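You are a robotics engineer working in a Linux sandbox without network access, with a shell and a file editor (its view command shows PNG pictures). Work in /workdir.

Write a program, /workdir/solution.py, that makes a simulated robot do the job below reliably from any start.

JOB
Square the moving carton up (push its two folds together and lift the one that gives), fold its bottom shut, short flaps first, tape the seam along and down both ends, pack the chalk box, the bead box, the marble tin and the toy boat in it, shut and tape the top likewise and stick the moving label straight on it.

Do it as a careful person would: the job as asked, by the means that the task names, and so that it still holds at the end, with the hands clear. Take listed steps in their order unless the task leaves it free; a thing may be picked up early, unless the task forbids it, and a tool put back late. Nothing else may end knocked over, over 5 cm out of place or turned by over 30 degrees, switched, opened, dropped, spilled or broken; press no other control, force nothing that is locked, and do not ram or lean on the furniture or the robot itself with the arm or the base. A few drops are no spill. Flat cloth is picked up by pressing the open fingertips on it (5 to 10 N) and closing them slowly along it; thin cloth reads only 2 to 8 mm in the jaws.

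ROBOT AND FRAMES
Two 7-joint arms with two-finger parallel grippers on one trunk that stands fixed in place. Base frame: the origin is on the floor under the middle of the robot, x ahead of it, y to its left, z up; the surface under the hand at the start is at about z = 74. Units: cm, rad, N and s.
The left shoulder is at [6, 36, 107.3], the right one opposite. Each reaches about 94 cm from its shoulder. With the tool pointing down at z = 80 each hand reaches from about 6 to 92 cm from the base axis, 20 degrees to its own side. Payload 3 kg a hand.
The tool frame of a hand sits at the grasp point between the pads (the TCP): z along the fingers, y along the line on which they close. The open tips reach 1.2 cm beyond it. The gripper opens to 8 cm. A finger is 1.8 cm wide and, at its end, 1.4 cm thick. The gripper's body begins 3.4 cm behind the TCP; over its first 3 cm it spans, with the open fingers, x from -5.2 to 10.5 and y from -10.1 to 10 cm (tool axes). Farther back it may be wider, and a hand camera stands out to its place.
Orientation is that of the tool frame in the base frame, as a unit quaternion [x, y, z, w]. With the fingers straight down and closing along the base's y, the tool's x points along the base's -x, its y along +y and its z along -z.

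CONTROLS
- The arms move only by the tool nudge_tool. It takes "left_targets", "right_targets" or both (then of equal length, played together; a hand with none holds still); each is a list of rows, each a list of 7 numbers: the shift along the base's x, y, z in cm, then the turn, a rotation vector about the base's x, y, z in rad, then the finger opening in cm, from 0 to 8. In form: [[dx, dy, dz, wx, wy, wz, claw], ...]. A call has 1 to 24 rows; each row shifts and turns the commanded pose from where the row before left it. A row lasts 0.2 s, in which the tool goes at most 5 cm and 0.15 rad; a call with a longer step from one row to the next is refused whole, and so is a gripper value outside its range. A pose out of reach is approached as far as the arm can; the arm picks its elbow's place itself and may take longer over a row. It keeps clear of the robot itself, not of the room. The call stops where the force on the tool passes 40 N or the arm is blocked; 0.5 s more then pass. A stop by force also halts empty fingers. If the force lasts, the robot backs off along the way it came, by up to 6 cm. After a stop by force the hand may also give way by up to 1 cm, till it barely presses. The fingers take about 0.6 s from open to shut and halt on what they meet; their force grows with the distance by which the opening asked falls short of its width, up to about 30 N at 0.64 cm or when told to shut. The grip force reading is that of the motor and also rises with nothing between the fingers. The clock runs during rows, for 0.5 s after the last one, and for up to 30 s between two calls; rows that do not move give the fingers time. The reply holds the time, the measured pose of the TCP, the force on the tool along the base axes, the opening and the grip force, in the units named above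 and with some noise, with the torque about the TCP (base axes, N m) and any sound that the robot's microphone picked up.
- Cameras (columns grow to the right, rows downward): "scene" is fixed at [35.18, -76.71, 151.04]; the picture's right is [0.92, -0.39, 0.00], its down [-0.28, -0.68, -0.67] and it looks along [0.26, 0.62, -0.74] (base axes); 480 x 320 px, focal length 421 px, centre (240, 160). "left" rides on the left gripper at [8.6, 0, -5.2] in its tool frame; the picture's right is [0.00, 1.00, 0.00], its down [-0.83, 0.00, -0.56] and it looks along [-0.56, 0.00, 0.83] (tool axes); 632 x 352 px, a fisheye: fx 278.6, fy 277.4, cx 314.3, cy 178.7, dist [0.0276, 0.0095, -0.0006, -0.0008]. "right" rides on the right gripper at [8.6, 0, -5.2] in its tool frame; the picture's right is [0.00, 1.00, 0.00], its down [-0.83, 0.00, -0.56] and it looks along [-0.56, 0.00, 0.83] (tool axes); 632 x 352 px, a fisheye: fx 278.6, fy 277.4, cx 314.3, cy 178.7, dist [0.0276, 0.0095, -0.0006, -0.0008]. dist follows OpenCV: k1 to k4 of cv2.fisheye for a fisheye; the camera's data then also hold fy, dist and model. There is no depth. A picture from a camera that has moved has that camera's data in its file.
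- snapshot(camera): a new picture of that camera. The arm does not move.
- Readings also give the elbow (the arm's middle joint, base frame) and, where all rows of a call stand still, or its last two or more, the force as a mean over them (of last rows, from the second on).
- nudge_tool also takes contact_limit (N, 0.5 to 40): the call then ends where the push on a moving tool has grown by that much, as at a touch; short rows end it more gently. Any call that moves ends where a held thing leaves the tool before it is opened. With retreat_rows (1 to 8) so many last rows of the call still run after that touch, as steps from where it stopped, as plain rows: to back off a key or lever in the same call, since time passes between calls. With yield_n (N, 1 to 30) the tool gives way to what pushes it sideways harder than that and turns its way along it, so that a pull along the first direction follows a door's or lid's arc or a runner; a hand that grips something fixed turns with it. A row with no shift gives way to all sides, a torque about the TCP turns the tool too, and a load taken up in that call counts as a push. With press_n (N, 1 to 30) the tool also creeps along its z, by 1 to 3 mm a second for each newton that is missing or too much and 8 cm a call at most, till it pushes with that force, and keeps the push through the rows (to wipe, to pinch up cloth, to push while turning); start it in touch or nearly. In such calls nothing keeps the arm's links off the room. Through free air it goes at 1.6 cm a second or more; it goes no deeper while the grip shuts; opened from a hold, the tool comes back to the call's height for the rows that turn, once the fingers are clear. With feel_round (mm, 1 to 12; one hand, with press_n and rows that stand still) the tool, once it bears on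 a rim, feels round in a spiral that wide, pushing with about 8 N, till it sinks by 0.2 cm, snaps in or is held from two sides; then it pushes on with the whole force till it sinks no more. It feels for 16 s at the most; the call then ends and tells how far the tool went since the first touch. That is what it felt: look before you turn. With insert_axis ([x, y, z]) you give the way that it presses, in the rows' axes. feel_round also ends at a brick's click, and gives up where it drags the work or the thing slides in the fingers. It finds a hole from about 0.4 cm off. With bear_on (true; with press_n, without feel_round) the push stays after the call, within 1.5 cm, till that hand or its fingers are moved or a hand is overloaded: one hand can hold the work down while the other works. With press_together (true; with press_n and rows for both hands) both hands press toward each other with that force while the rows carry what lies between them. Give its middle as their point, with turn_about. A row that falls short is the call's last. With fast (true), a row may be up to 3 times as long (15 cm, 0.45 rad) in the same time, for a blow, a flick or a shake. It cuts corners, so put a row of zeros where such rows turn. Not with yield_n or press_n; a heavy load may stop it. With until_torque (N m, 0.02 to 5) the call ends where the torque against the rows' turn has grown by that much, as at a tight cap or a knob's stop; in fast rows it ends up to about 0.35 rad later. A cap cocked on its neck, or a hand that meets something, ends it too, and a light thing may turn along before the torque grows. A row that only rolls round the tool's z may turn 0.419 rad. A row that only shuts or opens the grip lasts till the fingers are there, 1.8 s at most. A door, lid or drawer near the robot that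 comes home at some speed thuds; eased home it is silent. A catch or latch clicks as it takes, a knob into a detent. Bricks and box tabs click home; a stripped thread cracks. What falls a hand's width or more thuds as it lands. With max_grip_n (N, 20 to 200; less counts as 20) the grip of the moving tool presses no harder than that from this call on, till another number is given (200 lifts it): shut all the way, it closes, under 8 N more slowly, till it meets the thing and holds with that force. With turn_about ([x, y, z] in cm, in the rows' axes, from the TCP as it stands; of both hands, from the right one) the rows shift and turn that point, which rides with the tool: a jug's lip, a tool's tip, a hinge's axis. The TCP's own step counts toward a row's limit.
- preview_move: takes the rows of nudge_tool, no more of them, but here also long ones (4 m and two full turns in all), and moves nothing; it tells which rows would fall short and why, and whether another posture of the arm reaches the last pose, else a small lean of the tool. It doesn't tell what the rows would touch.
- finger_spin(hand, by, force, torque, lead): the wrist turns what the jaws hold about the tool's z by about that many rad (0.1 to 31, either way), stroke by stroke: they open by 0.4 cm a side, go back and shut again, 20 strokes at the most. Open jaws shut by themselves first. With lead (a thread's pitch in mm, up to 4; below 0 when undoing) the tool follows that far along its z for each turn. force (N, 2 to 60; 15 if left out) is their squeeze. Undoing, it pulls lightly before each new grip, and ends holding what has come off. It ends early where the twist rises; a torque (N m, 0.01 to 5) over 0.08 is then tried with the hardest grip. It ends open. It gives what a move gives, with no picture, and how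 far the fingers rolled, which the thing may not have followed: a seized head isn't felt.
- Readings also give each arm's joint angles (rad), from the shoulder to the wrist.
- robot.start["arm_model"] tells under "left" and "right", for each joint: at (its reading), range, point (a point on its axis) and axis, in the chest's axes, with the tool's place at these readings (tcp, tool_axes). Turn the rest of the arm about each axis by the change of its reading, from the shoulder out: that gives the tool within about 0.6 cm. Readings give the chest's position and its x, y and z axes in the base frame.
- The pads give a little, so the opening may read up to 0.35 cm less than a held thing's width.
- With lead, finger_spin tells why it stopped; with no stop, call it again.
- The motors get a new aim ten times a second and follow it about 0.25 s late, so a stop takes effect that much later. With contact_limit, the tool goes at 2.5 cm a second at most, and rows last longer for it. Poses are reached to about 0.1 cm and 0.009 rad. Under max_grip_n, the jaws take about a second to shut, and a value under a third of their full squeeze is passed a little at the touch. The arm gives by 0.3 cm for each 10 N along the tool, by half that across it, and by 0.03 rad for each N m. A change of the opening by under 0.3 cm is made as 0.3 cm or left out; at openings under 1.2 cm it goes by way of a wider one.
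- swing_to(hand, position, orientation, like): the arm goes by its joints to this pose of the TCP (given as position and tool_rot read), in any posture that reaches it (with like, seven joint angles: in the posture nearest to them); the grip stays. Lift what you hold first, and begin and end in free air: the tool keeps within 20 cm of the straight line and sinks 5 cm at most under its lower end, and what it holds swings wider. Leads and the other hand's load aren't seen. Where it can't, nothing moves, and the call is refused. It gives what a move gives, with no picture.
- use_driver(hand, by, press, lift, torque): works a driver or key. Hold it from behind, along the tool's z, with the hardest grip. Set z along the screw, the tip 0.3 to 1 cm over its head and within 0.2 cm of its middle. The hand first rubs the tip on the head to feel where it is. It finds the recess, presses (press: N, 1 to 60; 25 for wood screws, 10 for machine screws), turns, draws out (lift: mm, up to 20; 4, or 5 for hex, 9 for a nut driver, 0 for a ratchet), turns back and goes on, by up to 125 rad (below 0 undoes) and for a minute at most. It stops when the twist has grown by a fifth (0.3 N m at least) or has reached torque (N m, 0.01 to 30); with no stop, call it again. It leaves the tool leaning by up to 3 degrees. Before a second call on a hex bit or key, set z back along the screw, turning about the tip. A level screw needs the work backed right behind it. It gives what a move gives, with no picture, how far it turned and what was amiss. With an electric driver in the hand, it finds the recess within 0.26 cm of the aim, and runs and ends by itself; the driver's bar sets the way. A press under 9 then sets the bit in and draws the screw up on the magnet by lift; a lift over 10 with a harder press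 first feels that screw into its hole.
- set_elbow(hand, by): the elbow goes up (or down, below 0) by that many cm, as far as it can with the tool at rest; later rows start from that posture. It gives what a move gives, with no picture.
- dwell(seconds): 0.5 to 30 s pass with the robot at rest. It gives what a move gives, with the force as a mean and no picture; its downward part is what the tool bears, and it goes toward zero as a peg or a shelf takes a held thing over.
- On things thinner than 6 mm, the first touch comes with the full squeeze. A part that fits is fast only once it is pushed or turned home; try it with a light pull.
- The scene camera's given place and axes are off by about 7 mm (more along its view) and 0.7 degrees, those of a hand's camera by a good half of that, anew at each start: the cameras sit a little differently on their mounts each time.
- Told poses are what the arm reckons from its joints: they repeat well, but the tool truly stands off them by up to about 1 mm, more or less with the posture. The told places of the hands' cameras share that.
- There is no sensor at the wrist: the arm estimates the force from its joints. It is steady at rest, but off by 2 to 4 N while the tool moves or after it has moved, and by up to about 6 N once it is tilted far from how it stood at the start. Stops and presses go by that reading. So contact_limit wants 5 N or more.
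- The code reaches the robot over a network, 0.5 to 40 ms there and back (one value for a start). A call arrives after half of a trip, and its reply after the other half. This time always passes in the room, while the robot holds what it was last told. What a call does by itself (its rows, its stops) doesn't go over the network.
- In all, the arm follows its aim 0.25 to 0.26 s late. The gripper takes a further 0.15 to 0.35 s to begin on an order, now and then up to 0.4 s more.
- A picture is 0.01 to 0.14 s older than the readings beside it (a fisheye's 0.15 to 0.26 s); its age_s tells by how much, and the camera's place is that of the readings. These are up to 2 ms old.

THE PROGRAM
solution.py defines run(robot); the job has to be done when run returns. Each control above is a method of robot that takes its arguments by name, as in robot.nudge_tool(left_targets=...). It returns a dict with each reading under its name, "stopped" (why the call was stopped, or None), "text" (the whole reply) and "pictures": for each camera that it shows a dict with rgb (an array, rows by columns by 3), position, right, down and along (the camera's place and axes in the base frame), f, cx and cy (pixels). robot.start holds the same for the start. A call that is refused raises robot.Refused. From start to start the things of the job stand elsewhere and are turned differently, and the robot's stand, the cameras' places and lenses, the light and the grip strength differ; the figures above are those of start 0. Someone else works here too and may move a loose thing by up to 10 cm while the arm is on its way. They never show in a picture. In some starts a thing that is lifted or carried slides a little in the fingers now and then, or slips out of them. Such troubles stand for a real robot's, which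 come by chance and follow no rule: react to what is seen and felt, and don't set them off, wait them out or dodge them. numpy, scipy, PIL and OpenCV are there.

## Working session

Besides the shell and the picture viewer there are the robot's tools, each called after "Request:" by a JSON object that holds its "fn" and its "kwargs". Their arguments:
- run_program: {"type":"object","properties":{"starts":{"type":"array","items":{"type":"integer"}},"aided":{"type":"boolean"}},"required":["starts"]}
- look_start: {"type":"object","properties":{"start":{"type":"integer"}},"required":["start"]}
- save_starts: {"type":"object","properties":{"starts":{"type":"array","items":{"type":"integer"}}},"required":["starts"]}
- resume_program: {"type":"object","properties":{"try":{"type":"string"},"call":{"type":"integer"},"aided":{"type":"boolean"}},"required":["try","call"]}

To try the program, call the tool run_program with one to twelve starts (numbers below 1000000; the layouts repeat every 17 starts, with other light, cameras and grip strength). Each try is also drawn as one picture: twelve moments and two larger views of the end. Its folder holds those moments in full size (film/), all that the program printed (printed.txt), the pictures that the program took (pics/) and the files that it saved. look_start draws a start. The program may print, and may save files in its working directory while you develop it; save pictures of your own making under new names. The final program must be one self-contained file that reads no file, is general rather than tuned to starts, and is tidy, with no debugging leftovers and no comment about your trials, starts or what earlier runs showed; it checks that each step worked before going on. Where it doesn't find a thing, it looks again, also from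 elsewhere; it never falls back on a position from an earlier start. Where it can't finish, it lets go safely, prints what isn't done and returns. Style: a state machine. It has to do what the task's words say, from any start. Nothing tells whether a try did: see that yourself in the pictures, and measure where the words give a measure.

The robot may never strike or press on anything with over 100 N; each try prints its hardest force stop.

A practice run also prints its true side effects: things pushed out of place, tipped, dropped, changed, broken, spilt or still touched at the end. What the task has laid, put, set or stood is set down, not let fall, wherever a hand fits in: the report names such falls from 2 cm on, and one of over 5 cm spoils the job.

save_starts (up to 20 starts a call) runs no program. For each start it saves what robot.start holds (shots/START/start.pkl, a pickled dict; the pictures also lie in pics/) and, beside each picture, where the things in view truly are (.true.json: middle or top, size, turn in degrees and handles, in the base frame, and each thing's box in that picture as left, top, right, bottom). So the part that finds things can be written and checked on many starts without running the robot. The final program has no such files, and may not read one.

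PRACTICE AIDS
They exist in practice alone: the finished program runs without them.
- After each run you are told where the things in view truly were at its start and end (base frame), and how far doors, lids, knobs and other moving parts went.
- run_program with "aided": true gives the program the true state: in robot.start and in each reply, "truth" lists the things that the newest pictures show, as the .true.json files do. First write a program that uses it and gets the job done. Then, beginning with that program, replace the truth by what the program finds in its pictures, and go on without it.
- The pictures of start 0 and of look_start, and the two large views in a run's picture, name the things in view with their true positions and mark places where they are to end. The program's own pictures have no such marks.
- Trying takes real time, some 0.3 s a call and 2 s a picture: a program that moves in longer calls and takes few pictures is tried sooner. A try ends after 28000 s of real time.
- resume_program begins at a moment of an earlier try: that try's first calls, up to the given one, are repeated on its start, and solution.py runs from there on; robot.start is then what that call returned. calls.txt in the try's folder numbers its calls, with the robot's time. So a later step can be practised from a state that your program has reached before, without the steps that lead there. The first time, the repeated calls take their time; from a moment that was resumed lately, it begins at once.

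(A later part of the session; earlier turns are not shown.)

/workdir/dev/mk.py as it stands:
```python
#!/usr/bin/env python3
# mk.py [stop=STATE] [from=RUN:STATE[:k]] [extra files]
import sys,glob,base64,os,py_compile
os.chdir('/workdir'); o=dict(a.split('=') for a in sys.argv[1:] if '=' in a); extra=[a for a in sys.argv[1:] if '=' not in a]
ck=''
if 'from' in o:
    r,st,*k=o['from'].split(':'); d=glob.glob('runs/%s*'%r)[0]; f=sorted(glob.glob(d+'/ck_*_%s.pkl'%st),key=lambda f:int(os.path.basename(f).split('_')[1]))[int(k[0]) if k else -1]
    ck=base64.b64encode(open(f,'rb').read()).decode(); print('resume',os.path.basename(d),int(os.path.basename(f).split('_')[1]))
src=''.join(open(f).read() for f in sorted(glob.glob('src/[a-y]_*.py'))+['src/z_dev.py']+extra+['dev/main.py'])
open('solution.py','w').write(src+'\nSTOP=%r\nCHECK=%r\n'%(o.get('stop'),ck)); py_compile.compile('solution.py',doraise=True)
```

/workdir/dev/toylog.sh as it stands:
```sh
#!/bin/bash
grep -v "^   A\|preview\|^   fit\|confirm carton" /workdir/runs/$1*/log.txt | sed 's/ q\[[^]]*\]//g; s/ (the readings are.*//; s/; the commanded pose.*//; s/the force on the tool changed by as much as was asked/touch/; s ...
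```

```bash
cd /workdir && dev/toylog.sh 098 | head -48; python3 dev/mk.py from=095_start1032:check_toy stop=check_open
```

```text
== check_toy 348 461s
#350 462s L[57.9 -11.5 95.0] F[-0.7 0.3 0.1] o8.0 
== take_toy 351 462s
#354 464s L[59.5 -3.4 106.1] F[0.4 0.8 -1.0] o8.0
#358 466s L[55.5 -0.5 110.0] F[0.2 -0.7 -0.9] o8.0 
#360 468s L[61.6 -5.1 113.8] F[0.4 -1.7 0.1] o8.0 left hand out of reach, approached as far as the arm can: row 3 (row 3: the arm 
#362 471s L[53.5 -8.5 119.9] F[0.5 -1.2 0.4] o8.0 
!! In take_toy: the marble tin is not in view
#364 472s L[53.5 -8.6 120.1] F[0.9 -1.7 0.7] o8.0 left hand out of reach, approached as far as the arm can: row 1 (row 1: the arm 
== check_toy 364 472s
#365 475s sw L[58.0 -11.4 95.0] F[0.3 -1.0 0.7] o8.0 
#366 476s L[58.1 -11.5 95.0] F[0.2 -0.4 1.5] o8.0 
#367 477s L[58.1 -11.5 95.0] F[0.2 -0.4 1.5] o8.0 
== take_toy 368 477s
#371 479s L[59.5 -3.6 106.0] F[0.4 -0.4 -0.8] o8.0
#375 481s L[55.5 -0.5 110.0] F[0.6 -1.6 0.4] o8.0 
#377 483s L[61.5 -5.0 113.8] F[-0.5 0.2 -0.2] o8.0 left hand out of reach, approached as far as the arm can: row 3 (row 3: the arm
#379 484s L[53.6 -8.5 120.0] F[0.4 1.2 0.5] o8.0 
!! In take_toy: the marble tin is not in view
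#381 486s L[53.5 -8.6 120.0] F[0.5 0.5 0.5] o8.0 left hand out of reach, approached as far as the arm can: row 1 (row 1: the arm i
== check_toy 381 486s
#382 488s sw L[56.3 -10.4 107.0] F[-0.1 0.1 0.0] o8.0 
#383 489s sw L[58.0 -11.6 95.0] F[0.0 -1.6 -0.3] o8.0 
#384 490s L[58.0 -11.6 95.0] F[0.2 -1.7 -0.4] o8.0 
#385 491s L[58.0 -11.6 95.0] F[0.2 -1.6 -0.4] o8.0 
== take_toy 386 491s
#388 492s L[57.9 -5.4 96.2] F[-0.9 -1.5 -0.5] o8.0
#389 494s sw L[61.7 26.9 106.0] F[-1.2 -0.9 -0.2] o8.0 
#390 495s L[61.7 26.9 106.0] F[-0.5 -0.7 -0.6] o8.0 
#393 496s
#394 497s L[61.7 26.9 106.1] F[0.7 0.0 -0.8] o8.0
   toy [58.2 4.8 -91.8] 0.0
   T marble tin {'centre': [58.3, 4.8, 75.7], 'yaw': -168.0, 'tilt': 180}
   grip [180.0 29.0 0.0 0.0 8.0] 0.7s
#399 500s L[58.5 12.7 89.4] F[0.6 -0.2 0.8] o7.4 
   toy [58.2 4.3 -39.0] 0.0
   T marble tin {'centre': [58.3, 4.8, 75.7], 'yaw': -168.0, 'tilt': 180}
!! In take_toy: the hand does not fit in where the marble tin lies
#401 504s L[58.6 15.3 104.7] F[0.6 -0.3 -0.1] o7.4 
== check_toy 401 504s
#403 506s L[58.1 -11.4 95.0] F[0.5 -0.2 0.1] o8.0 
== take_toy 404 506s
#407 509s L[61.7 26.9 106.0] F[0.0 -0.4 0.5] o8.0
   toy [58.2 4.8 -96.3] 0.0
   T marble tin {'centre': [58.3, 4.8, 75.7], 'yaw': -168.0, 'tilt': 180}
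   grip [195.0 29.0 0.0 0.0 8.0] 0.7s
#412 512s L[57.0 12.7 89.3] F[-0.3 0.7 1.1] o7.4 
   toy [58.4 4.2 164.0] 0.0
resume 095_start1032 298
```

Request:
{"fn": "resume_program", "kwargs": {"try": "095_start1032", "call": 298, "aided": true}}

```text
start 1032: the program ran to its end; ended at 534 s after 141 calls; force stops 0; side effects: chalk box was dropped, not set down; chalk box was let fall 16 cm into its place; picture: runs/099_start1032/film.png
truly, at the start (base frame, cm): moving carton middle [56.5, 1.3, 74.2], turned -95.0 degrees; chalk box middle [52.5, 22.3, 76.4], turned -3.0 degrees; moving carton inside top [52.0, 1.7, 81.8], turned -95.0 degrees; bead box middle [73.5, 31.0, 76.8], turned -3.0 degrees; marble tin middle [63.3, 30.6, 76.8], turned -90.0 degrees; toy boat middle [68.1, 22.0, 77.0], turned -4.0 degrees; moving label middle [70.0, -49.1, 82.6], turned -88.0 degrees; red tape gun middle [62.3, -32.9, 78.0], turned 2.0 degrees; moving carton back wall middle [55.1, -13.7, 75.1], turned to 178.0 degrees (shut 90.0, open 0.0); moving carton back top flap middle [64.0, -14.5, 75.1], turned to 0.0 degrees (shut 90.0, open 0.0); moving carton back bottom flap middle [46.3, -12.9, 75.1], turned to 0.0 degrees (shut 90.0, open 0.0); small brown play board middle [62.7, -41.5, 74.5], turned -88.0 degrees; small yellow play board middle [62.0, 32.0, 74.5], turned -90.0 degrees; moving carton left bottom flap middle [48.3, 5.5, 74.8], turned to 0.0 degrees (shut 90.0, open 0.0); moving carton front top flap middle [65.3, 0.5, 74.2], turned to 0.0 degrees (shut 90.0, open 0.0); label feeder middle [72.6, -49.0, 78.8], turned -88.0 degrees
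truly, at the end (base frame, cm): moving carton middle [64.3, -3.6, 79.2], turned -60.0 degrees; chalk box middle [59.2, -6.9, 75.6], turned -142.0 degrees; moving carton inside top [57.6, -7.5, 74.8], turned -60.0 degrees; bead box middle [53.3, -1.5, 76.4], turned 30.0 degrees; marble tin middle [60.7, -14.6, 76.5], turned -107.0 degrees; toy boat middle [58.8, -7.3, 78.9], turned 30.0 degrees; moving label middle [70.0, -49.1, 82.6], turned -88.0 degrees; moving carton front top flap middle [67.2, -1.9, 86.0], turned to -62.9 degrees (shut 90.0, open 0.0); moving carton back top flap middle [48.4, -13.7, 86.0], turned to -64.2 degrees (shut 90.0, open 0.0); moving carton right top flap middle [65.3, -20.2, 85.8], turned to -61.0 degrees (shut 90.0, open 0.0); moving carton left top flap middle [50.3, 4.7, 85.7], turned to -62.9 degrees (shut 90.0, open 0.0); moving carton back wall middle [51.3, -11.9, 79.2], turned to 92.5 degrees (shut 90.0, open 0.0); moving carton right wall middle [63.4, -17.4, 79.2], turned to 87.5 degrees (shut 90.0, open 0.0); moving carton left wall middle [52.1, 1.9, 79.2], turned to 87.5 degrees (shut 90.0, open 0.0); moving carton front bottom flap middle [61.0, -5.5, 74.2], turned to 90.0 degrees (shut 90.0, open 0.0); moving carton back bottom flap middle [54.6, -10.0, 74.2], turned to 90.0 degrees (shut 90.0, open 0.0)
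truly, parts that move: moving carton back wall turns from 90 (shut) to 0 (open) degrees: 178 at the start, 76.8 to 178 on the way, 92.5 at the end; moving carton back top flap turns from 90 (shut) to 0 (open) degrees: 0 at the start, -126.8 to 3.4 on the way, -64.2 at the end; moving carton back bottom flap turns from 90 (shut) to 0 (open) degrees: 0 at the start, -28.1 to 90.3 on the way, 90 at the end; moving carton left bottom flap turns from 90 (shut) to 0 (open) degrees: 0 at the start, -1.4 to 96.8 on the way, 89.7 at the end; moving carton front top flap turns from 90 (shut) to 0 (open) degrees: 0 at the start, -124.5 to 3.6 on the way, -62.9 at the end; moving carton left wall turns from 90 (shut) to 0 (open) degrees: 2 at the start, 2 to 103.2 on the way, 87.5 at the end; moving carton front bottom flap turns from 90 (shut) to 0 (open) degrees: 0 at the start, -27.9 to 90.3 on the way, 90 at the end; moving carton left top flap turns from 90 (shut) to 0 (open) degrees: 0 at the start, -123.5 to 0 on the way, -62.9 at the end
In take_toy: what was held has slipped out
```

```bash
cd /workdir && wc -l src/*.py && cat src/p_job.py
```

```text
   153 src/a_geom.py
   129 src/b_kin.py
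   193 src/c_arms.py
   416 src/d_view.py
   231 src/e_eyes.py
   780 src/p_job.py
    82 src/z_dev.py
  1984 total


# ---------------------------------------------------------------- the job

def touching(point, axes, edge, opening=0.0):
    """The pose that brings a point of the hand, given in the tool's axes, to a place."""
    return point - axes @ edge, axes, opening


def folding(crease, outward, angle, reach, lean=0.0):
    """Shut fingers against the outside of a flap that is folded inward by an angle from upright.

    Their inner edge is at a reach from the crease. It must not slide toward the flap's end, which drags the carton.
    """
    along, face = UP * cos(angle) - outward * sin(angle), outward * cos(angle) + UP * sin(angle)
    if angle + lean < 0:
        reach, edge = 7.4, vec(-0.9, 0, reach - 6.2)
    elif angle + lean < 90:
        edge = vec(-0.9, 0, 1.2)
    else:
        reach, edge = reach - 1.8, vec(0.9, 0, 1.2)
    return touching(crease + reach * along + CARD * face, leaning(outward, lean), edge)


def spreading(crease, outward, angle, reach, lean):
    """Shut fingers against the inside of a flap that is bent outward by an angle from upright."""
    return touching(crease + reach * (UP * cos(angle) + outward * sin(angle)), leaning(outward, lean),
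                    vec(0.9 if angle - lean < 90 else -0.9, 0, 1.2))


def clamping(stage, squeeze, lift=0.0):
    """Both hands' open fingertips against the carton's end walls.

    A stage holds the carton's x, y and heading, the fingers' height and how far the carton is rolled about its length.
    """
    x, y, yaw, height, roll = stage
    rolled, pitch = turn(UP, yaw) @ turn(X, roll), np.interp(roll, [30, 150], [44, -45])
    corner = 0.9 * np.sign(pitch)
    return {hand: touching(vec(x, y, TABLE + height + lift) + rolled @ vec(side * (11 + CARD - squeeze), 0, corner),
                           rolled @ tool(vec(-side * cos(pitch), 0, -sin(pitch)), -UP), vec(-corner, 0, 1.2), 8)
            for hand, side in SIDE.items()}


def together(stages):
    return {hand: [stage[hand] for stage in stages] for hand in HANDS}


SQUARING, BOTTOM, PACKING = "squaring the carton up", "shutting and taping the bottom", "packing the "
TOP, LABELLING = "shutting and taping the top", "sticking the label on"

# After trouble in a state: the hands that draw back, and the state to go on with. Any other state is tried again.
RECOVERY = {state: way for states, way in (
    (("place_flat", "open_up"), (HANDS, "check_flat")),
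    (("check_flat",), (HANDS, "survey")),
    (("stand_up", "square"), (HANDS, "find_carton")),
    (("fold_short", "put_back", "set_down", "fold_long", "hold_shut", "check_seam", "spread"), (HANDS, "check_open")),
    (("take_gun", "aim_gun", "tape", "return_gun"), ([RIGHT], "take_gun")),
    (("turn_over",), (HANDS, "check_seam")),
    (("take_toy", "centre_toy", "pack_toy"), ([LEFT], "check_toy")),
    (("stick_label",), (HANDS, "take_label"))) for state in states}
MOST_VISITS = 10                                        # a visit that ends in trouble counts twice
FLAPS = ((7.5, 90), (11, 180), (7.5, 270), (11, 0))     # how far from the middle each flap's crease is, and which way
SHUT, FOLDED = (90,) * 4, (42, 57)                      # long and short flaps spring back this far
CLAMPED = {True: 12.5, False: 7.4}                      # the fingers' height on a carton that is bottom up or not

# The way of the gun's roller: along the seam, the height over it, and the handle's tilt. The first wall is met at a
# steep tilt, which keeps the hand's body over the label feeder.
TAB = 4.35
BEFORE_WALL = [(-17, 7, -45), (-17, -TAB, -45), (-13.5, -TAB, -45)]
UP_WALL = [(-2.5, -50), (0, -56), (2, -60)]
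OVER_EDGE = [(-12 + 2.2 * share, 2, -60 + 65 * share) for share in np.linspace(0.2, 1, 5)]
ALONG_SEAM = [(-6, 7), (-1, 10), (5, 15), (11, 22)]
ROUND_EDGE = [(12, 1.2, 30), (13, 1, 45), (13.4, -1.3, 77)]


class Job:
    """Each state is a method that does one step, checks it and returns the name of the next state."""

    def __init__(self, robot):
        self.arms = Arms(robot)
        self.eyes = Eyes(self.arms)
        self.visits, self.toys, self.bottom_up, self.taped = Counter(), list(TOYS), True, False
        self.fold = self.box = self.work = None         # the lying carton, the standing one, and where that belongs
        self.shear, self.flaps = 0, np.zeros(4)         # the angle between its walls, and those of its upper flaps
        self.stage, self.squeeze = None, 0              # how it is clamped between the hands
        self.holding_down = None                        # where the left hand holds its flaps shut
        self.gun = self.toy_place = None                # where the tape gun and the last toy were taken from
        self.held = None                                # the gun's or the label's pose in the right hand
        self.todo = [SQUARING, BOTTOM, *(PACKING + toy.name for toy in TOYS), TOP, LABELLING]

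    def step(self, state):
        self.visits[state] += 1
        if self.visits[state] > MOST_VISITS:
            return "give_up"
        try:
            return getattr(self, state)()
        except (Trouble, ValueError, self.arms.robot.Refused) as trouble:
            print("In %s: %s" % (state, trouble))
        self.visits[state] += 1
        hands, again = RECOVERY.get(state, (HANDS, state))
        self.draw_back(hands)
        return again

    def done(self, part):
        if part in self.todo:
            self.todo.remove(part)
            self.visits.clear()

    def draw_back(self, hands):
        """Lifts hands clear of the carton. They keep what they carry, and let go of anything else."""
        arms = self.arms
        with suppress(Trouble):
            for hand in hands:
                if hand != arms.load and arms.claw[hand] == 0 and arms.opening(hand) > 0.15:
                    arms.grip({hand: min(8, arms.opening(hand) + 3)}, strict=False)
            back = {hand: withdrawn(arms.aim[hand], 0 if hand == arms.load else 5) for hand in hands}
            arms.move({hand: [pose, raised(pose, max(0, TABLE + RIM[True] + 13 - pose[0][2]) * UP)]
                       for hand, pose in back.items()}, step=2, strict=False)

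    @property
    def rim(self):
        """Height of the creases that are uppermost."""
        return RIM[self.bottom_up]

    def over_box(self, hand):
        end = SIDE[hand] * self.box.a
        return self.box(0, 0, RIM[True] + 16) + 12 * end, leaning(end, 8), 8

    def measure_box(self, hands, choices=(), shears=()):
        guesses = [(*self.box.values, shear, *self.flaps) for shear in (self.shear, *shears)]
        self.box, self.shear, self.flaps = self.eyes.box(hands, self.bottom_up, guesses, choices)

    def see_box(self, hands, choices=(), shears=(), leeway=1.5):
        """Measures the standing carton from above. Returns whether it is where it was."""
        before = self.box
        self.arms.enter({hand: [self.over_box(hand)] for hand in hands})
        self.measure_box(hands, choices, shears)
        return self.box.near(before, leeway, 4 * leeway)

    def confirm_box(self, hands):
        self.eyes.confirm("carton", hands, partial(standing_carton, self.bottom_up), "card",
                          (*self.box.values, self.shear, *self.flaps), (2, 5, 5, 5, 5))

    @staticmethod
    def over_flat(place, height, spread=11):
        """Both hands on a line through the flat carton's middle, the fingertips at a height."""
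        return {hand: (place(-SIDE[hand] * spread, 0, height + 1.2), leaning(-place.a), 2) for hand in HANDS}

    def survey(self):
        arms, farther = self.arms, self.visits["survey"] // 2 * vec(-3, 0, 3)
        arms.enter({hand: [(vec(48, 22 * SIDE[hand], 116) + farther, leaning(-X, -12))] for hand in HANDS})
        flat = self.eyes.survey()
        turned = self.over_flat(Place(flat.x - 3, flat.y, -90), 30, 17)
        arms.enter({hand: [raised(turned[hand], farther)] for hand in HANDS})
        self.fold = self.eyes.calibrate().moved(a=-18.5)
        return "place_flat"

    def place_flat(self):
        """Slides the flat carton to where a finger fits beside each fold; it may have to push the toys' board aside."""
        arms, flat, (low, high) = self.arms, self.fold.moved(a=18.5), self.eyes.lane()
        goal = Place(self.eyes.front() + 5, low + 18.5 + np.clip((high - low - 37) / 2, FINGER_ROOM, 5), -90)
        swing, way = np.clip(wrap(goal.yaw - flat.yaw), -90, 90), [flat]
        if abs(swing) > 8:
            turning = Place(goal.x, max(goal.y, low + 23), flat.yaw)
            way += [turning.moved(yaw=angle) for angle in steps(0, swing, 8)]
        if high - goal.y - 18.5 < FINGER_ROOM + 0.5:
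            way += [goal, goal.moved(a=-FINGER_ROOM - 0.8)]
        line = [place.moved(yaw=swing - np.clip(swing, -40, 40)) for place in way + [goal]]
        way = together([self.over_flat(place, 0.65) for place in line])
        arms.enter({hand: [raised(way[hand][0], 14 * UP), *way[hand]] for hand in HANDS})
        arms.move(together([self.over_flat(line[0], 2)]))
        arms.move(together([self.over_flat(line[0], 0.65)]), step=0.3)
        arms.move({hand: way[hand][1:] for hand in HANDS}, step=2, angle=0.1, hold=1)
        arms.move(together([self.over_flat(line[-1], 10)]))
        self.fold = goal.moved(a=-18.5)
        return "check_flat"

    def check_flat(self):
        arms, eyes = self.arms, self.eyes
        arms.enter({hand: [pose] for hand, pose in self.over_flat(self.fold.moved(a=18.5), 24, 19).items()})
        self.fold, self.shear = eyes.lying(HANDS, self.fold)
        fold, (low, high), front = self.fold, eyes.lane(), eyes.front()
        x = max(front + 7.5, 58)
        y = max(low + 17.5, min(-4, high - np.interp(x, [58, 64], [25, 18])))
        self.work = Place(x, y, bearing(vec(x, y, 0) - SHOULDER) + 95 - (x - 55) * 0.15)
        if self.shear > 31:
            return "stand_up"
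        if min(high - fold.y, fold.y - 37 - low) > 2 and abs(fold.yaw + 90) < 6 and abs(fold(18.5)[0] - front - 5) < 3:
            return "open_up"
        return "place_flat"

    def open_up(self):
        """Pushes the two folds together, so that the right one rises, and takes it on till the walls are past square.

        The left hand has to lean away from the rising wall; the carton slides right so that it stays off the toys.
        """
        arms, start = self.arms, self.fold
        aside, ahead = max(0, 13.5 - (self.eyes.lane()[1] - start.y)), max(0, 54 - start.x)
        body = np.array([[-4.3, 0, -5.2], [-4.3, 0, -8.7]])

        def poses(angle, squeeze, lower=0.0, share=0.0):
            at = start.moved(aside * share * np.interp(angle, [30, 55], [0, 1]), ahead * share - 1.3)
            lean = np.clip(angle - 46, 0, 28)
            axes, height = leaning(-at.a, lean), np.interp(angle, [10, 25], [0.25, 0.55]) + 2.3 * sin(lean)
            corners = at.local(at(0, 0, height - CARD) + body @ axes.T)
            fold = CARD * sin(angle) + max(0, *(corners[:, 0] - corners[:, 2] * cos(angle) / sin(angle)))
            right = fold + 22 + 15 * cos(angle) + CARD * sin(angle) + lower * max(0, -cos(angle))
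            return (touching(at(squeeze, 0, height), axes, vec(-0.9, 0, 1.2), 5),
                    touching(at(right - squeeze, 0, max(0.4, 0.28 + 15 * sin(angle) - lower)),
                             turn(at.b, 5) @ leaning(-at.a), vec(0.9, 0, 1.2), 5))

        def play(stages, **options):
            arms.move(dict(zip(HANDS, zip(*(poses(*stage) for stage in stages)))), **options)

        def check(least):
            if min(-SIDE[hand] * arms.force(hand) @ start.a for hand in HANDS) < least:
                raise Trouble("a finger missed its fold")

        seat = self.shear if self.shear > 9 else 2
        beside, widest = poses(seat, -0.65, 3 * (seat > 2)), poses(104, 0, 2.4, 1)
        arms.enter({hand: [raised(beside[i], 14 * UP), beside[i], poses(55, 0, 2.4, 1)[i], widest[i]]
                    for i, hand in enumerate(HANDS)}, 86)
        arms.move({hand: [raised(pose, z * UP) for z in (3, 1.5)] for hand, pose in zip(HANDS, beside)})
        if seat == 2:
            play([(2, -0.65), (2, 0)], step=0.3)
            play([(2, 1.1), (5, 1.1)], step=0.13)
            check(10)
            play([(10, 0.8), (15, 0.55), (25, 0.35), (35, 0.2), (44, 0.1),
                  (35, 0), (25, 0), (14, -0.3), (12, -0.8)], step=0.8)
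            seat = 12
        play([(seat, -0.8, 3), (seat, 0.3, 3), (seat + 8, 0.3, 2.6)], step=0.4)
        play([(angle, 0.15, 2.4, np.interp(angle, [seat + 18, 52 + seat / 4], [0, 1]))
              for angle in steps(seat + 13, 75, 6)], step=0.9)
        play([(angle, 0.2, 2.4, 1) for angle in (80, 85, 90, 95, 100, 104)], step=0.6, hold=6)
        play([(angle, 0, 2.4, 1) for angle in range(100, 49, -10)] + [(44, -0.3, 2.4, 1)], step=1.5)
        self.fold = start.moved(a=0.8 * aside, b=ahead)
        arms.move({hand: [raised(arms.aim[hand], 14 * UP)] for hand in HANDS}, strict=False)
        return "check_flat"

    def pinches(self, hand):
        return self.arms.claw[hand] == 0 and 0.12 < self.arms.opening(hand) < 0.7

    def pinch(self, hands):
        self.arms.grip({hand: 0 for hand in hands})
        if not all(map(self.pinches, hands)):
            raise Trouble("there is no flap between the fingers")

    def stand_up(self):
        """Takes the upper bottom flap and sets the carton on its top flaps."""
        arms, tube, work, shear = self.arms, self.fold, self.work, self.shear
        crease = tube(11 + 15 * cos(shear) - PINCH, -WALL / 2, CARD * 1.5 + 15 * sin(shear))
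        upright = shear + 10.5                          # relieved of their weight, the walls open farther
        end = work(PINCH - 7.5 * cos(upright), -7.675 * sin(upright), self.rim - 0.1)
        swing = wrap(work.yaw + 180 - tube.yaw)

        def holding(point, pitch, yaw=0.0, back=0.0, opening=0):
            tilt = turn(UP, yaw) @ turn(tube.a, -pitch)
            return point - (5.8 + back) * tilt @ tube.b, tilt @ turn(UP, -12) @ tool(tube.b, -tube.a), opening

        pitch = np.interp(shear, [25, 42], [22, 10])
        above = vec(0, -np.clip(crease[1], 0, 7), 12)   # no nearer to the left shoulder than the elbow allows
        reach = [holding(crease + shift, pitch, 0, back, 5) for shift, back in ((above, 5), (0, 5), (0, 0))]
        lift = [holding(crease + 4 * UP, pitch + 10), holding(0.7 * crease + 0.3 * end + 9 * UP, 40),
                holding(end + 6 * UP, 70, swing / 3), holding(end + 3 * UP, 92, swing)]
        self.box, self.shear, self.flaps = work, upright, np.zeros(4)
        arms.enter({RIGHT: [(work(-24, 6, 38), leaning(-work.a))], LEFT: reach + lift})
        arms.move({LEFT: reach[1:2]}, step=3)
        self.eyes.confirm("carton", [LEFT], lying_carton, "card", (*tube.values, shear), [2])
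        arms.move({LEFT: reach[2:]}, step=3)
< truncated lines 279-497 >
...d on its way to the gun has made the left one give way, so that bears down anew."""
        self.arms.move({LEFT: [raised(self.arms.aim[LEFT], self.holding_down - self.arms.pose(LEFT)[0])]}, step=0.3)
        self.arms.route(RIGHT, self.seam_postures()[0], max(92, TABLE + self.rim + 4.3), GUN_POINTS)
        self.held = self.eyes.gun_in_hand()
        self.arms.move({RIGHT: [self.rolling(*stage) for stage in BEFORE_WALL[1:]]}, step=3, hold=3)
        return "tape"

    def tape(self):
        """One strip up the first end, along the seam and down the other end, while the left hand holds the carton.

        Once the tape has stuck there is no way back, so a move that ends early does not end the strip.
        """
        arms, box, posture, self.taped = self.arms, self.box, self.seam_postures()[1], True

        def roll(stages, step=2.0):
            arms.move({RIGHT: [self.rolling(*stage) for stage in stages]}, step, 0.08, 2, False)

        def pressing(b, height):
            return touching(box(6, b, self.rim + CARD + height), leaning(-box.b, 28), vec(0.9, 0, 1.2), 6)

        a = BEFORE_WALL[-1][0] + arms.feel(RIGHT, box.a, 5.2, 2.25) + 0.15
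        roll([(a, *stage) for stage in UP_WALL], 0.6)
        arms.glide(RIGHT, [self.rolling(*stage) for stage in OVER_EDGE], posture)
        z = 2 - arms.feel(RIGHT, -UP, 8.5, 2)
        roll([(a, z, tilt) for a, tilt in ALONG_SEAM[:2]], 1)
        arms.move({LEFT: [self.straddling(4), raised(self.straddling(4), 4 * box.a - 5 * box.b),
                          raised(pressing(-11, 3), 2 * box.a)]})
        roll([(a, z, tilt) for a, tilt in ALONG_SEAM[2:]], 1)
        roll(ROUND_EDGE)
        arms.move({LEFT: [pressing(-6.7, 2), pressing(-6.7, 1)]}, strict=False)
        free = [arms.force(LEFT)]
        arms.move({LEFT: [pressing(-6.7, -0.6)]}, step=0.3, hold=2, strict=False)
        arms.feel(LEFT, -UP, 7, 0.5, free)
        a, free = ROUND_EDGE[-1][0], [arms.force(RIGHT)]
        for most, z in ((2, -2.4), (0.75, -3.4), (0.5, -TAB)):
            a -= arms.feel(RIGHT, -box.a, 4, most, free)
            roll([(a, z, 77)], 0.6)
        roll([(a + 0.4, -TAB, tilt) for tilt in (60, 45, 35, 28)])
        roll([(a + 4, -TAB, 28)], 1.5)
        arms.move({LEFT: [pressing(-8, 4), raised(pressing(-20, 10), 14 * box.a)],
                   RIGHT: [self.rolling(a + 4, z, 28) for z in (-TAB, 8)]}, strict=False)
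        arms.move({RIGHT: [self.rolling(0, 9, 10)]}, strict=False)
        return "return_gun"

    def return_gun(self):
        arms = self.arms

        def above(height):
            return compose(self.gun.pose(self.eyes.gun_height(self.gun) + height), inverse(self.held))

        arms.enter({RIGHT: [above(22), above(0)]}, TABLE + self.rim + 4, GUN_POINTS)
        posture = arms.joints(RIGHT)
        with suppress(Trouble):
            self.held = self.eyes.gun_in_hand()
        arms.move({RIGHT: [above(3)]}, step=3)
        arms.move({RIGHT: [above(0.05)]}, step=0.4, strict=False, contact_limit=12)
        arms.load = None
        arms.grip({RIGHT: 7})
        arms.move({RIGHT: [withdrawn(arms.aim[RIGHT], 6)]})
        arms.glide(RIGHT, [above(15), above(24)], posture)
        gun = self.eyes.gun(self.gun, 20)
        if not gun.near(self.gun, 3, 15):
            arms.lost = gun()
            raise Trouble("the tape gun is not back in its place")
        return "check_seam" if self.taped else "take_gun"

    def check_seam(self):
        """A strip that falls short gets another one over it, twice at most."""
        self.see_box(HANDS, [(42, 90), (90,)] * 2)
        bare = self.eyes.untaped(self.box, self.rim + CARD)
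        if not bare:
            self.done(BOTTOM if self.bottom_up else TOP)
        else:
            print("No tape is seen on the carton's " + " and ".join(bare))
            if min(self.flaps) < 60:
                return "check_open"
            if self.visits["tape"] < 3:
                return "hold_shut"
            self.visits.clear()
        return "turn_over" if self.bottom_up else "take_label"

    def turn_over(self):
        """Rolls the carton over in the air."""
        aloft = Place(self.work.x + 6, self.work.y, 90)
        self.clamp(10.6, 0)
        for stage in ((self.box, 15.6, 0), (aloft, 21, 0), (aloft, 21, 180)):
            self.carry(*stage)
        self.bottom_up, self.flaps, self.taped = False, np.zeros(4), False
        return "set_down"

    def spread(self):
        """Bends two opposite flaps outward, so that the hand fits in; going together, they keep the carton still."""
        arms, long = self.arms, max(self.flaps[::2]) > -40
        flap = {LEFT: 2, RIGHT: 0} if long else {LEFT: 3, RIGHT: 1}

        def at(angle, height=0.0):
            return {hand: spreading(*self.crease(flap[hand], 7 * long, height), angle,
                                    np.interp(angle, [0, 90, 130], [5.6, 5, 4.2]), np.interp(angle, [0, 90], [22, 10]))
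                    for hand in HANDS}

        first, last = -18 - np.clip(max(self.flaps[list(flap.values())]), 0, 40), 76 if self.bottom_up else 125
        bend, leave = [at(angle) for angle in steps(first, last, 9)], [at(last - 35), at(last - 70), at(last - 85, 9)]
        arms.enter(together([at(first, 9), *bend, *leave]))
        arms.move(together([at(first, 4)]), step=3)
        self.confirm_box(HANDS)
        arms.move(together(bend), step=1.3, hold=1)
        arms.move(together(leave), step=2.5)
        self.flaps[list(flap.values())] = -24 if self.bottom_up else -65
        return "check_open"

    def in_slot(self, toy, height=0.0):
        a, b, z, roll, lean = toy.slot
        return self.box(a, b, z + height), turn(self.box.b, -roll) @ leaning(-self.box.b, -lean)

    def holds(self, toy):
        return abs(self.arms.opening(LEFT) + 0.15 - toy.size[1]) < 0.5

    def seize(self, toy):
        self.arms.grip({LEFT: 0}, hold=2)
        if not self.holds(toy):
            raise Trouble("the %s is not between the fingers" % toy.name)
        self.arms.load, self.arms.lost = LEFT, None

    def take_toy(self):
        arms, eyes, toy = self.arms, self.eyes, self.toys[0]
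        place = eyes.boards["yellow"] if arms.lost is None or self.visits["take_toy"] > 4 else Place(*arms.lost[:2], 0)
        arms.enter({RIGHT: [(self.box(-27, 0, 27), leaning(-self.box.a, 12), 0)],
                    LEFT: [(place(0, 0, 32) - 2 * Y, leaning(Y, -26), 8)]})
        if arms.lost is not None:
            self.measure_box(HANDS)

        def over(height, near=False):
            return gripping(toy, place, floor, grip, height, near)

        onward = [self.in_slot(toy, 17), self.in_slot(toy)]
        for reach in (30, 16):
            place, floor = eyes.toy(toy, place, reach)
            grip = choose_grip(toy, place, floor, (*self.box.values, self.shear, *self.flaps), onward)
            arms.enter({LEFT: [over(12), over(0, True), over(19), *onward]}, 88)
        arms.move({LEFT: [over(9), over(4.5)]}, step=3)
        arms.move({LEFT: [over(0), over(0, True)][not grip.back:]}, step=0.5, contact_limit=12)
        eyes.confirm_toy(toy, place, floor)
        self.seize(toy)
        self.toy_place = over(0)[:2]
        arms.move({LEFT: [raised(self.toy_place, height * UP) for height in (2, 19)]}, step=3)
        return "pack_toy"

    def centre_toy(self):
        """Takes up a toy that has fallen into the empty carton.

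        The hand only fits in at the middle; a fingertip that lands on the toy draws it there as the jaws close.
        """
        arms, toy = self.arms, self.toys[0]
        arms.enter({LEFT: [(*self.in_slot(toy, 17), 8), self.in_slot(toy)]}, 90)
        self.measure_box(HANDS)
        aside = self.box.local(self.eyes.toy(toy, self.box, 12)[0]())[0]
        down = [raised(self.in_slot(toy, height), np.clip(aside, -0.5, 0.5) * self.box.a) for height in (8, 2.5, 0)]
        arms.move({LEFT: down[:1]}, step=2.5)
        arms.move({LEFT: down[1:2]}, step=0.5, contact_limit=10)
        if arms.move({LEFT: down[2:]}, step=0.15, strict=False, contact_limit=6):
            self.seize(toy)
        else:
            arms.move({LEFT: [raised(arms.aim[LEFT], -0.25 * UP)]}, hold=1)
            arms.grip({LEFT: max(0, 8 - 2 * abs(aside))}, hold=2)
        arms.move({LEFT: [down[0], self.in_slot(toy, 17)]}, step=2)
        return "check_toy"

    def pack_toy(self):
        arms, toy = self.arms, self.toys[0]
        arms.enter({LEFT: [self.in_slot(toy, 17), self.in_slot(toy)]}, 90)
        self.measure_box(HANDS)
        arms.move({LEFT: [self.in_slot(toy, 12), self.in_slot(toy, 8)]}, step=2.5)
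        self.confirm_box([RIGHT])
        if arms.move({LEFT: [self.in_slot(toy, 2)]}, step=0.5, strict=False, contact_limit=10):
            arms.move({LEFT: [self.in_slot(toy)]}, step=0.15, strict=False, contact_limit=6)
        if self.box.local(arms.pose(LEFT)[0])[2] > self.rim - 2:
            raise Trouble("the %s does not go into the carton" % toy.name)
        arms.load = None
        arms.grip({LEFT: toy.size[1] + 0.7}, hold=2)
        arms.move({LEFT: [self.in_slot(toy, 4), self.in_slot(toy, 17)]}, step=2)
        return "check_toy"

    def check_toy(self):
        arms, toy = self.arms, self.toys[0]
        if arms.load and self.holds(toy):
            return "pack_toy"
        arms.load = None
        arms.enter({LEFT: [(self.box(0, 0, 21), leaning(-self.box.b, -22), 8)]})
        if not self.eyes.packed(toy, self.box):
            return "take_toy"
        if arms.lost is not None and toy is TOYS[0] and self.visits["centre_toy"] < 6:
            return "centre_toy"
        if arms.lost is not None:
            print("The %s has fallen into the carton, and stays as it lies" % toy.name)
        self.done(PACKING + self.toys.pop(0).name)
        arms.lost = None
        return "take_toy" if self.toys else "check_open"

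    def nipping(self, place, a, z, pitch, opening=0.0):
        """The right hand's pose with one finger over and one under the label, their tips at a place."""
        return (*compose((place(a, 0, z), turn(UP, place.yaw) @ turn(Y, pitch)), inverse(self.held)), opening)

    def take_label(self):
        """Nips the end that stands out from the feeder, and peels the label off.

        The lower finger bends that end up to the pads' slope while they close, so that it does not wedge between them.
        """
        arms, brown, self.held = self.arms, self.eyes.boards["brown"], inverse(LABEL_GRIP)
        if arms.load:
            return "stick_label"
        guess = Place(brown.x + 7, brown.y - 8, 0)
        arms.enter({RIGHT: [(guess(-8, 0, FEEDER + 9), leaning(X, -35), 4)]})
        label = self.eyes.label(RIGHT, guess, FEEDER)
        near = [self.nipping(label, a, FEEDER + z, 46, 4) for a, z in ((-10.9, 7), (-7.9, 0.8), (-3.2, 0.1))]
        peel = [self.nipping(label, NIP + 0.45 * s, FEEDER + 0.8 + 0.83 * s, 46 + s) for s in (2, 6, 11, 16)]
        arms.enter({RIGHT: near + peel}, TABLE + FEEDER + 4)
        arms.move({RIGHT: near[1:2]}, step=1.5)
        self.eyes.confirm("label", [RIGHT], partial(level, LABEL, FEEDER), "label", label.values)
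        arms.move({RIGHT: near[2:]}, step=1.5, hold=1)
        for a, z, opening in ((-3.5, 0.2, 2.4), (-3.3, 1.3, 1.4), (-3.2, 1.6, 0)):
            arms.move({RIGHT: [self.nipping(label, a, FEEDER + z, 46, opening)]}, hold=2)
        if arms.opening(RIGHT) > 0.3:
            raise Trouble("the label does not lie flat between the fingers")
        arms.load = RIGHT
        arms.move({RIGHT: peel + [raised(peel[-1], 6 * UP)]}, step=0.6)
        return "stick_label"

    def dabbing(self, spot, a, height, lean=0.0, opening=3.6):
        edge = vec(0.9 * (lean > 0), 0, 1.2)
        return touching(spot(a, 0, self.rim + CARD + height), leaning(spot.a, lean), edge, opening)

    def stick_label(self):
        """Lays the free end on a long flap; the left hand holds it there while the right one slides out."""
        arms, top = self.arms, self.rim + CARD
        self.see_box([LEFT])
        spot = self.box.moved(b=3.4)

        def laying(slope, height=0.0, back=0.0, opening=0):
            length = np.interp(slope, [10, 50], [9.45, 9.55])
            return self.nipping(spot, 5.7 - length * cos(slope) - back, top + length * sin(slope) + height,
                                np.interp(slope, [10, 50], [47, 41]), opening)

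        arms.enter({LEFT: [self.dabbing(spot, 12, 11, 20), self.dabbing(spot, 4, 0, 33)],
                    RIGHT: [laying(50, 9), laying(50), laying(11), laying(11, 8, 8)]}, TABLE + top + 14)
        arms.move({RIGHT: [laying(50, 3)]}, step=3, hold=3)
        try:
            self.held = self.eyes.label_in_hand()
        except Trouble:
            arms.load = arms.load if self.visits["stick_label"] < 3 else None
            raise
        self.confirm_box([LEFT])
        arms.move({RIGHT: [laying(50, 1.5), *map(laying, steps(50, 12, 8))]}, step=0.6)
        arms.move({LEFT: [self.dabbing(spot, 6, 3, 33), self.dabbing(spot, 4, 1, 33)]}, step=2)
        arms.move({LEFT: [self.dabbing(spot, 4, -0.3, 33)]}, step=0.25, hold=2)
        arms.load = None
        arms.grip({RIGHT: 1.3}, hold=2)
        arms.move({RIGHT: [laying(12, 0, 3.5, 1.3), laying(12, 2, 5.5, 1.3)]}, step=0.4, strict=False)
        arms.move({RIGHT: [laying(12, 14, 12, 1.3)], LEFT: [self.dabbing(spot, 4, 3, 33)]}, step=2, strict=False)
        return "press_label"

    def press_label(self):
        self.see_box(HANDS)
        arms, spot = self.arms, self.box.moved(b=3.4)
        arms.enter({LEFT: [self.dabbing(spot, a, height) for a, height in ((4.7, 12), (4.7, 0), (-4.7, 0))],
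                    RIGHT: [raised(self.over_box(RIGHT), -14 * spot.a)]})
        arms.move({LEFT: [self.dabbing(spot, 4.7, 2)]})
        for a in np.linspace(4.7, -4.7, 7):
            arms.move({LEFT: [self.dabbing(spot, a, height) for height in (1, 0.6, 0.3, 0, -0.3, -0.3, -0.3, -0.3, 1)]})
        arms.move({LEFT: [self.dabbing(spot, -4, 8)]})
        return "check_label"

    def check_label(self):
        if not self.see_box(HANDS):
            return "press_label"
        if not self.eyes.label(LEFT, self.box, self.rim + CARD).near(self.box.moved(b=3.4), 3, 7):
            print("The label does not lie straight on the top")
            return "give_up"
        self.done(LABELLING)
        return "give_up" if self.todo else None

    def give_up(self):
        """Sets down what is carried, lifts the hands clear and tells what is left."""
        arms = self.arms
        with suppress(Trouble, arms.robot.Refused):
            if arms.load == RIGHT and arms.opening(RIGHT) > 1:
                self.return_gun()
            elif arms.load == LEFT:
                arms.enter({LEFT: [raised(self.toy_place, 19 * UP), self.toy_place]})
                arms.move({LEFT: [self.toy_place]}, step=0.5, strict=False, contact_limit=8)
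                arms.load = None
        self.draw_back(HANDS)
        print("Not done: " + ", ".join(self.todo))
        return None
```

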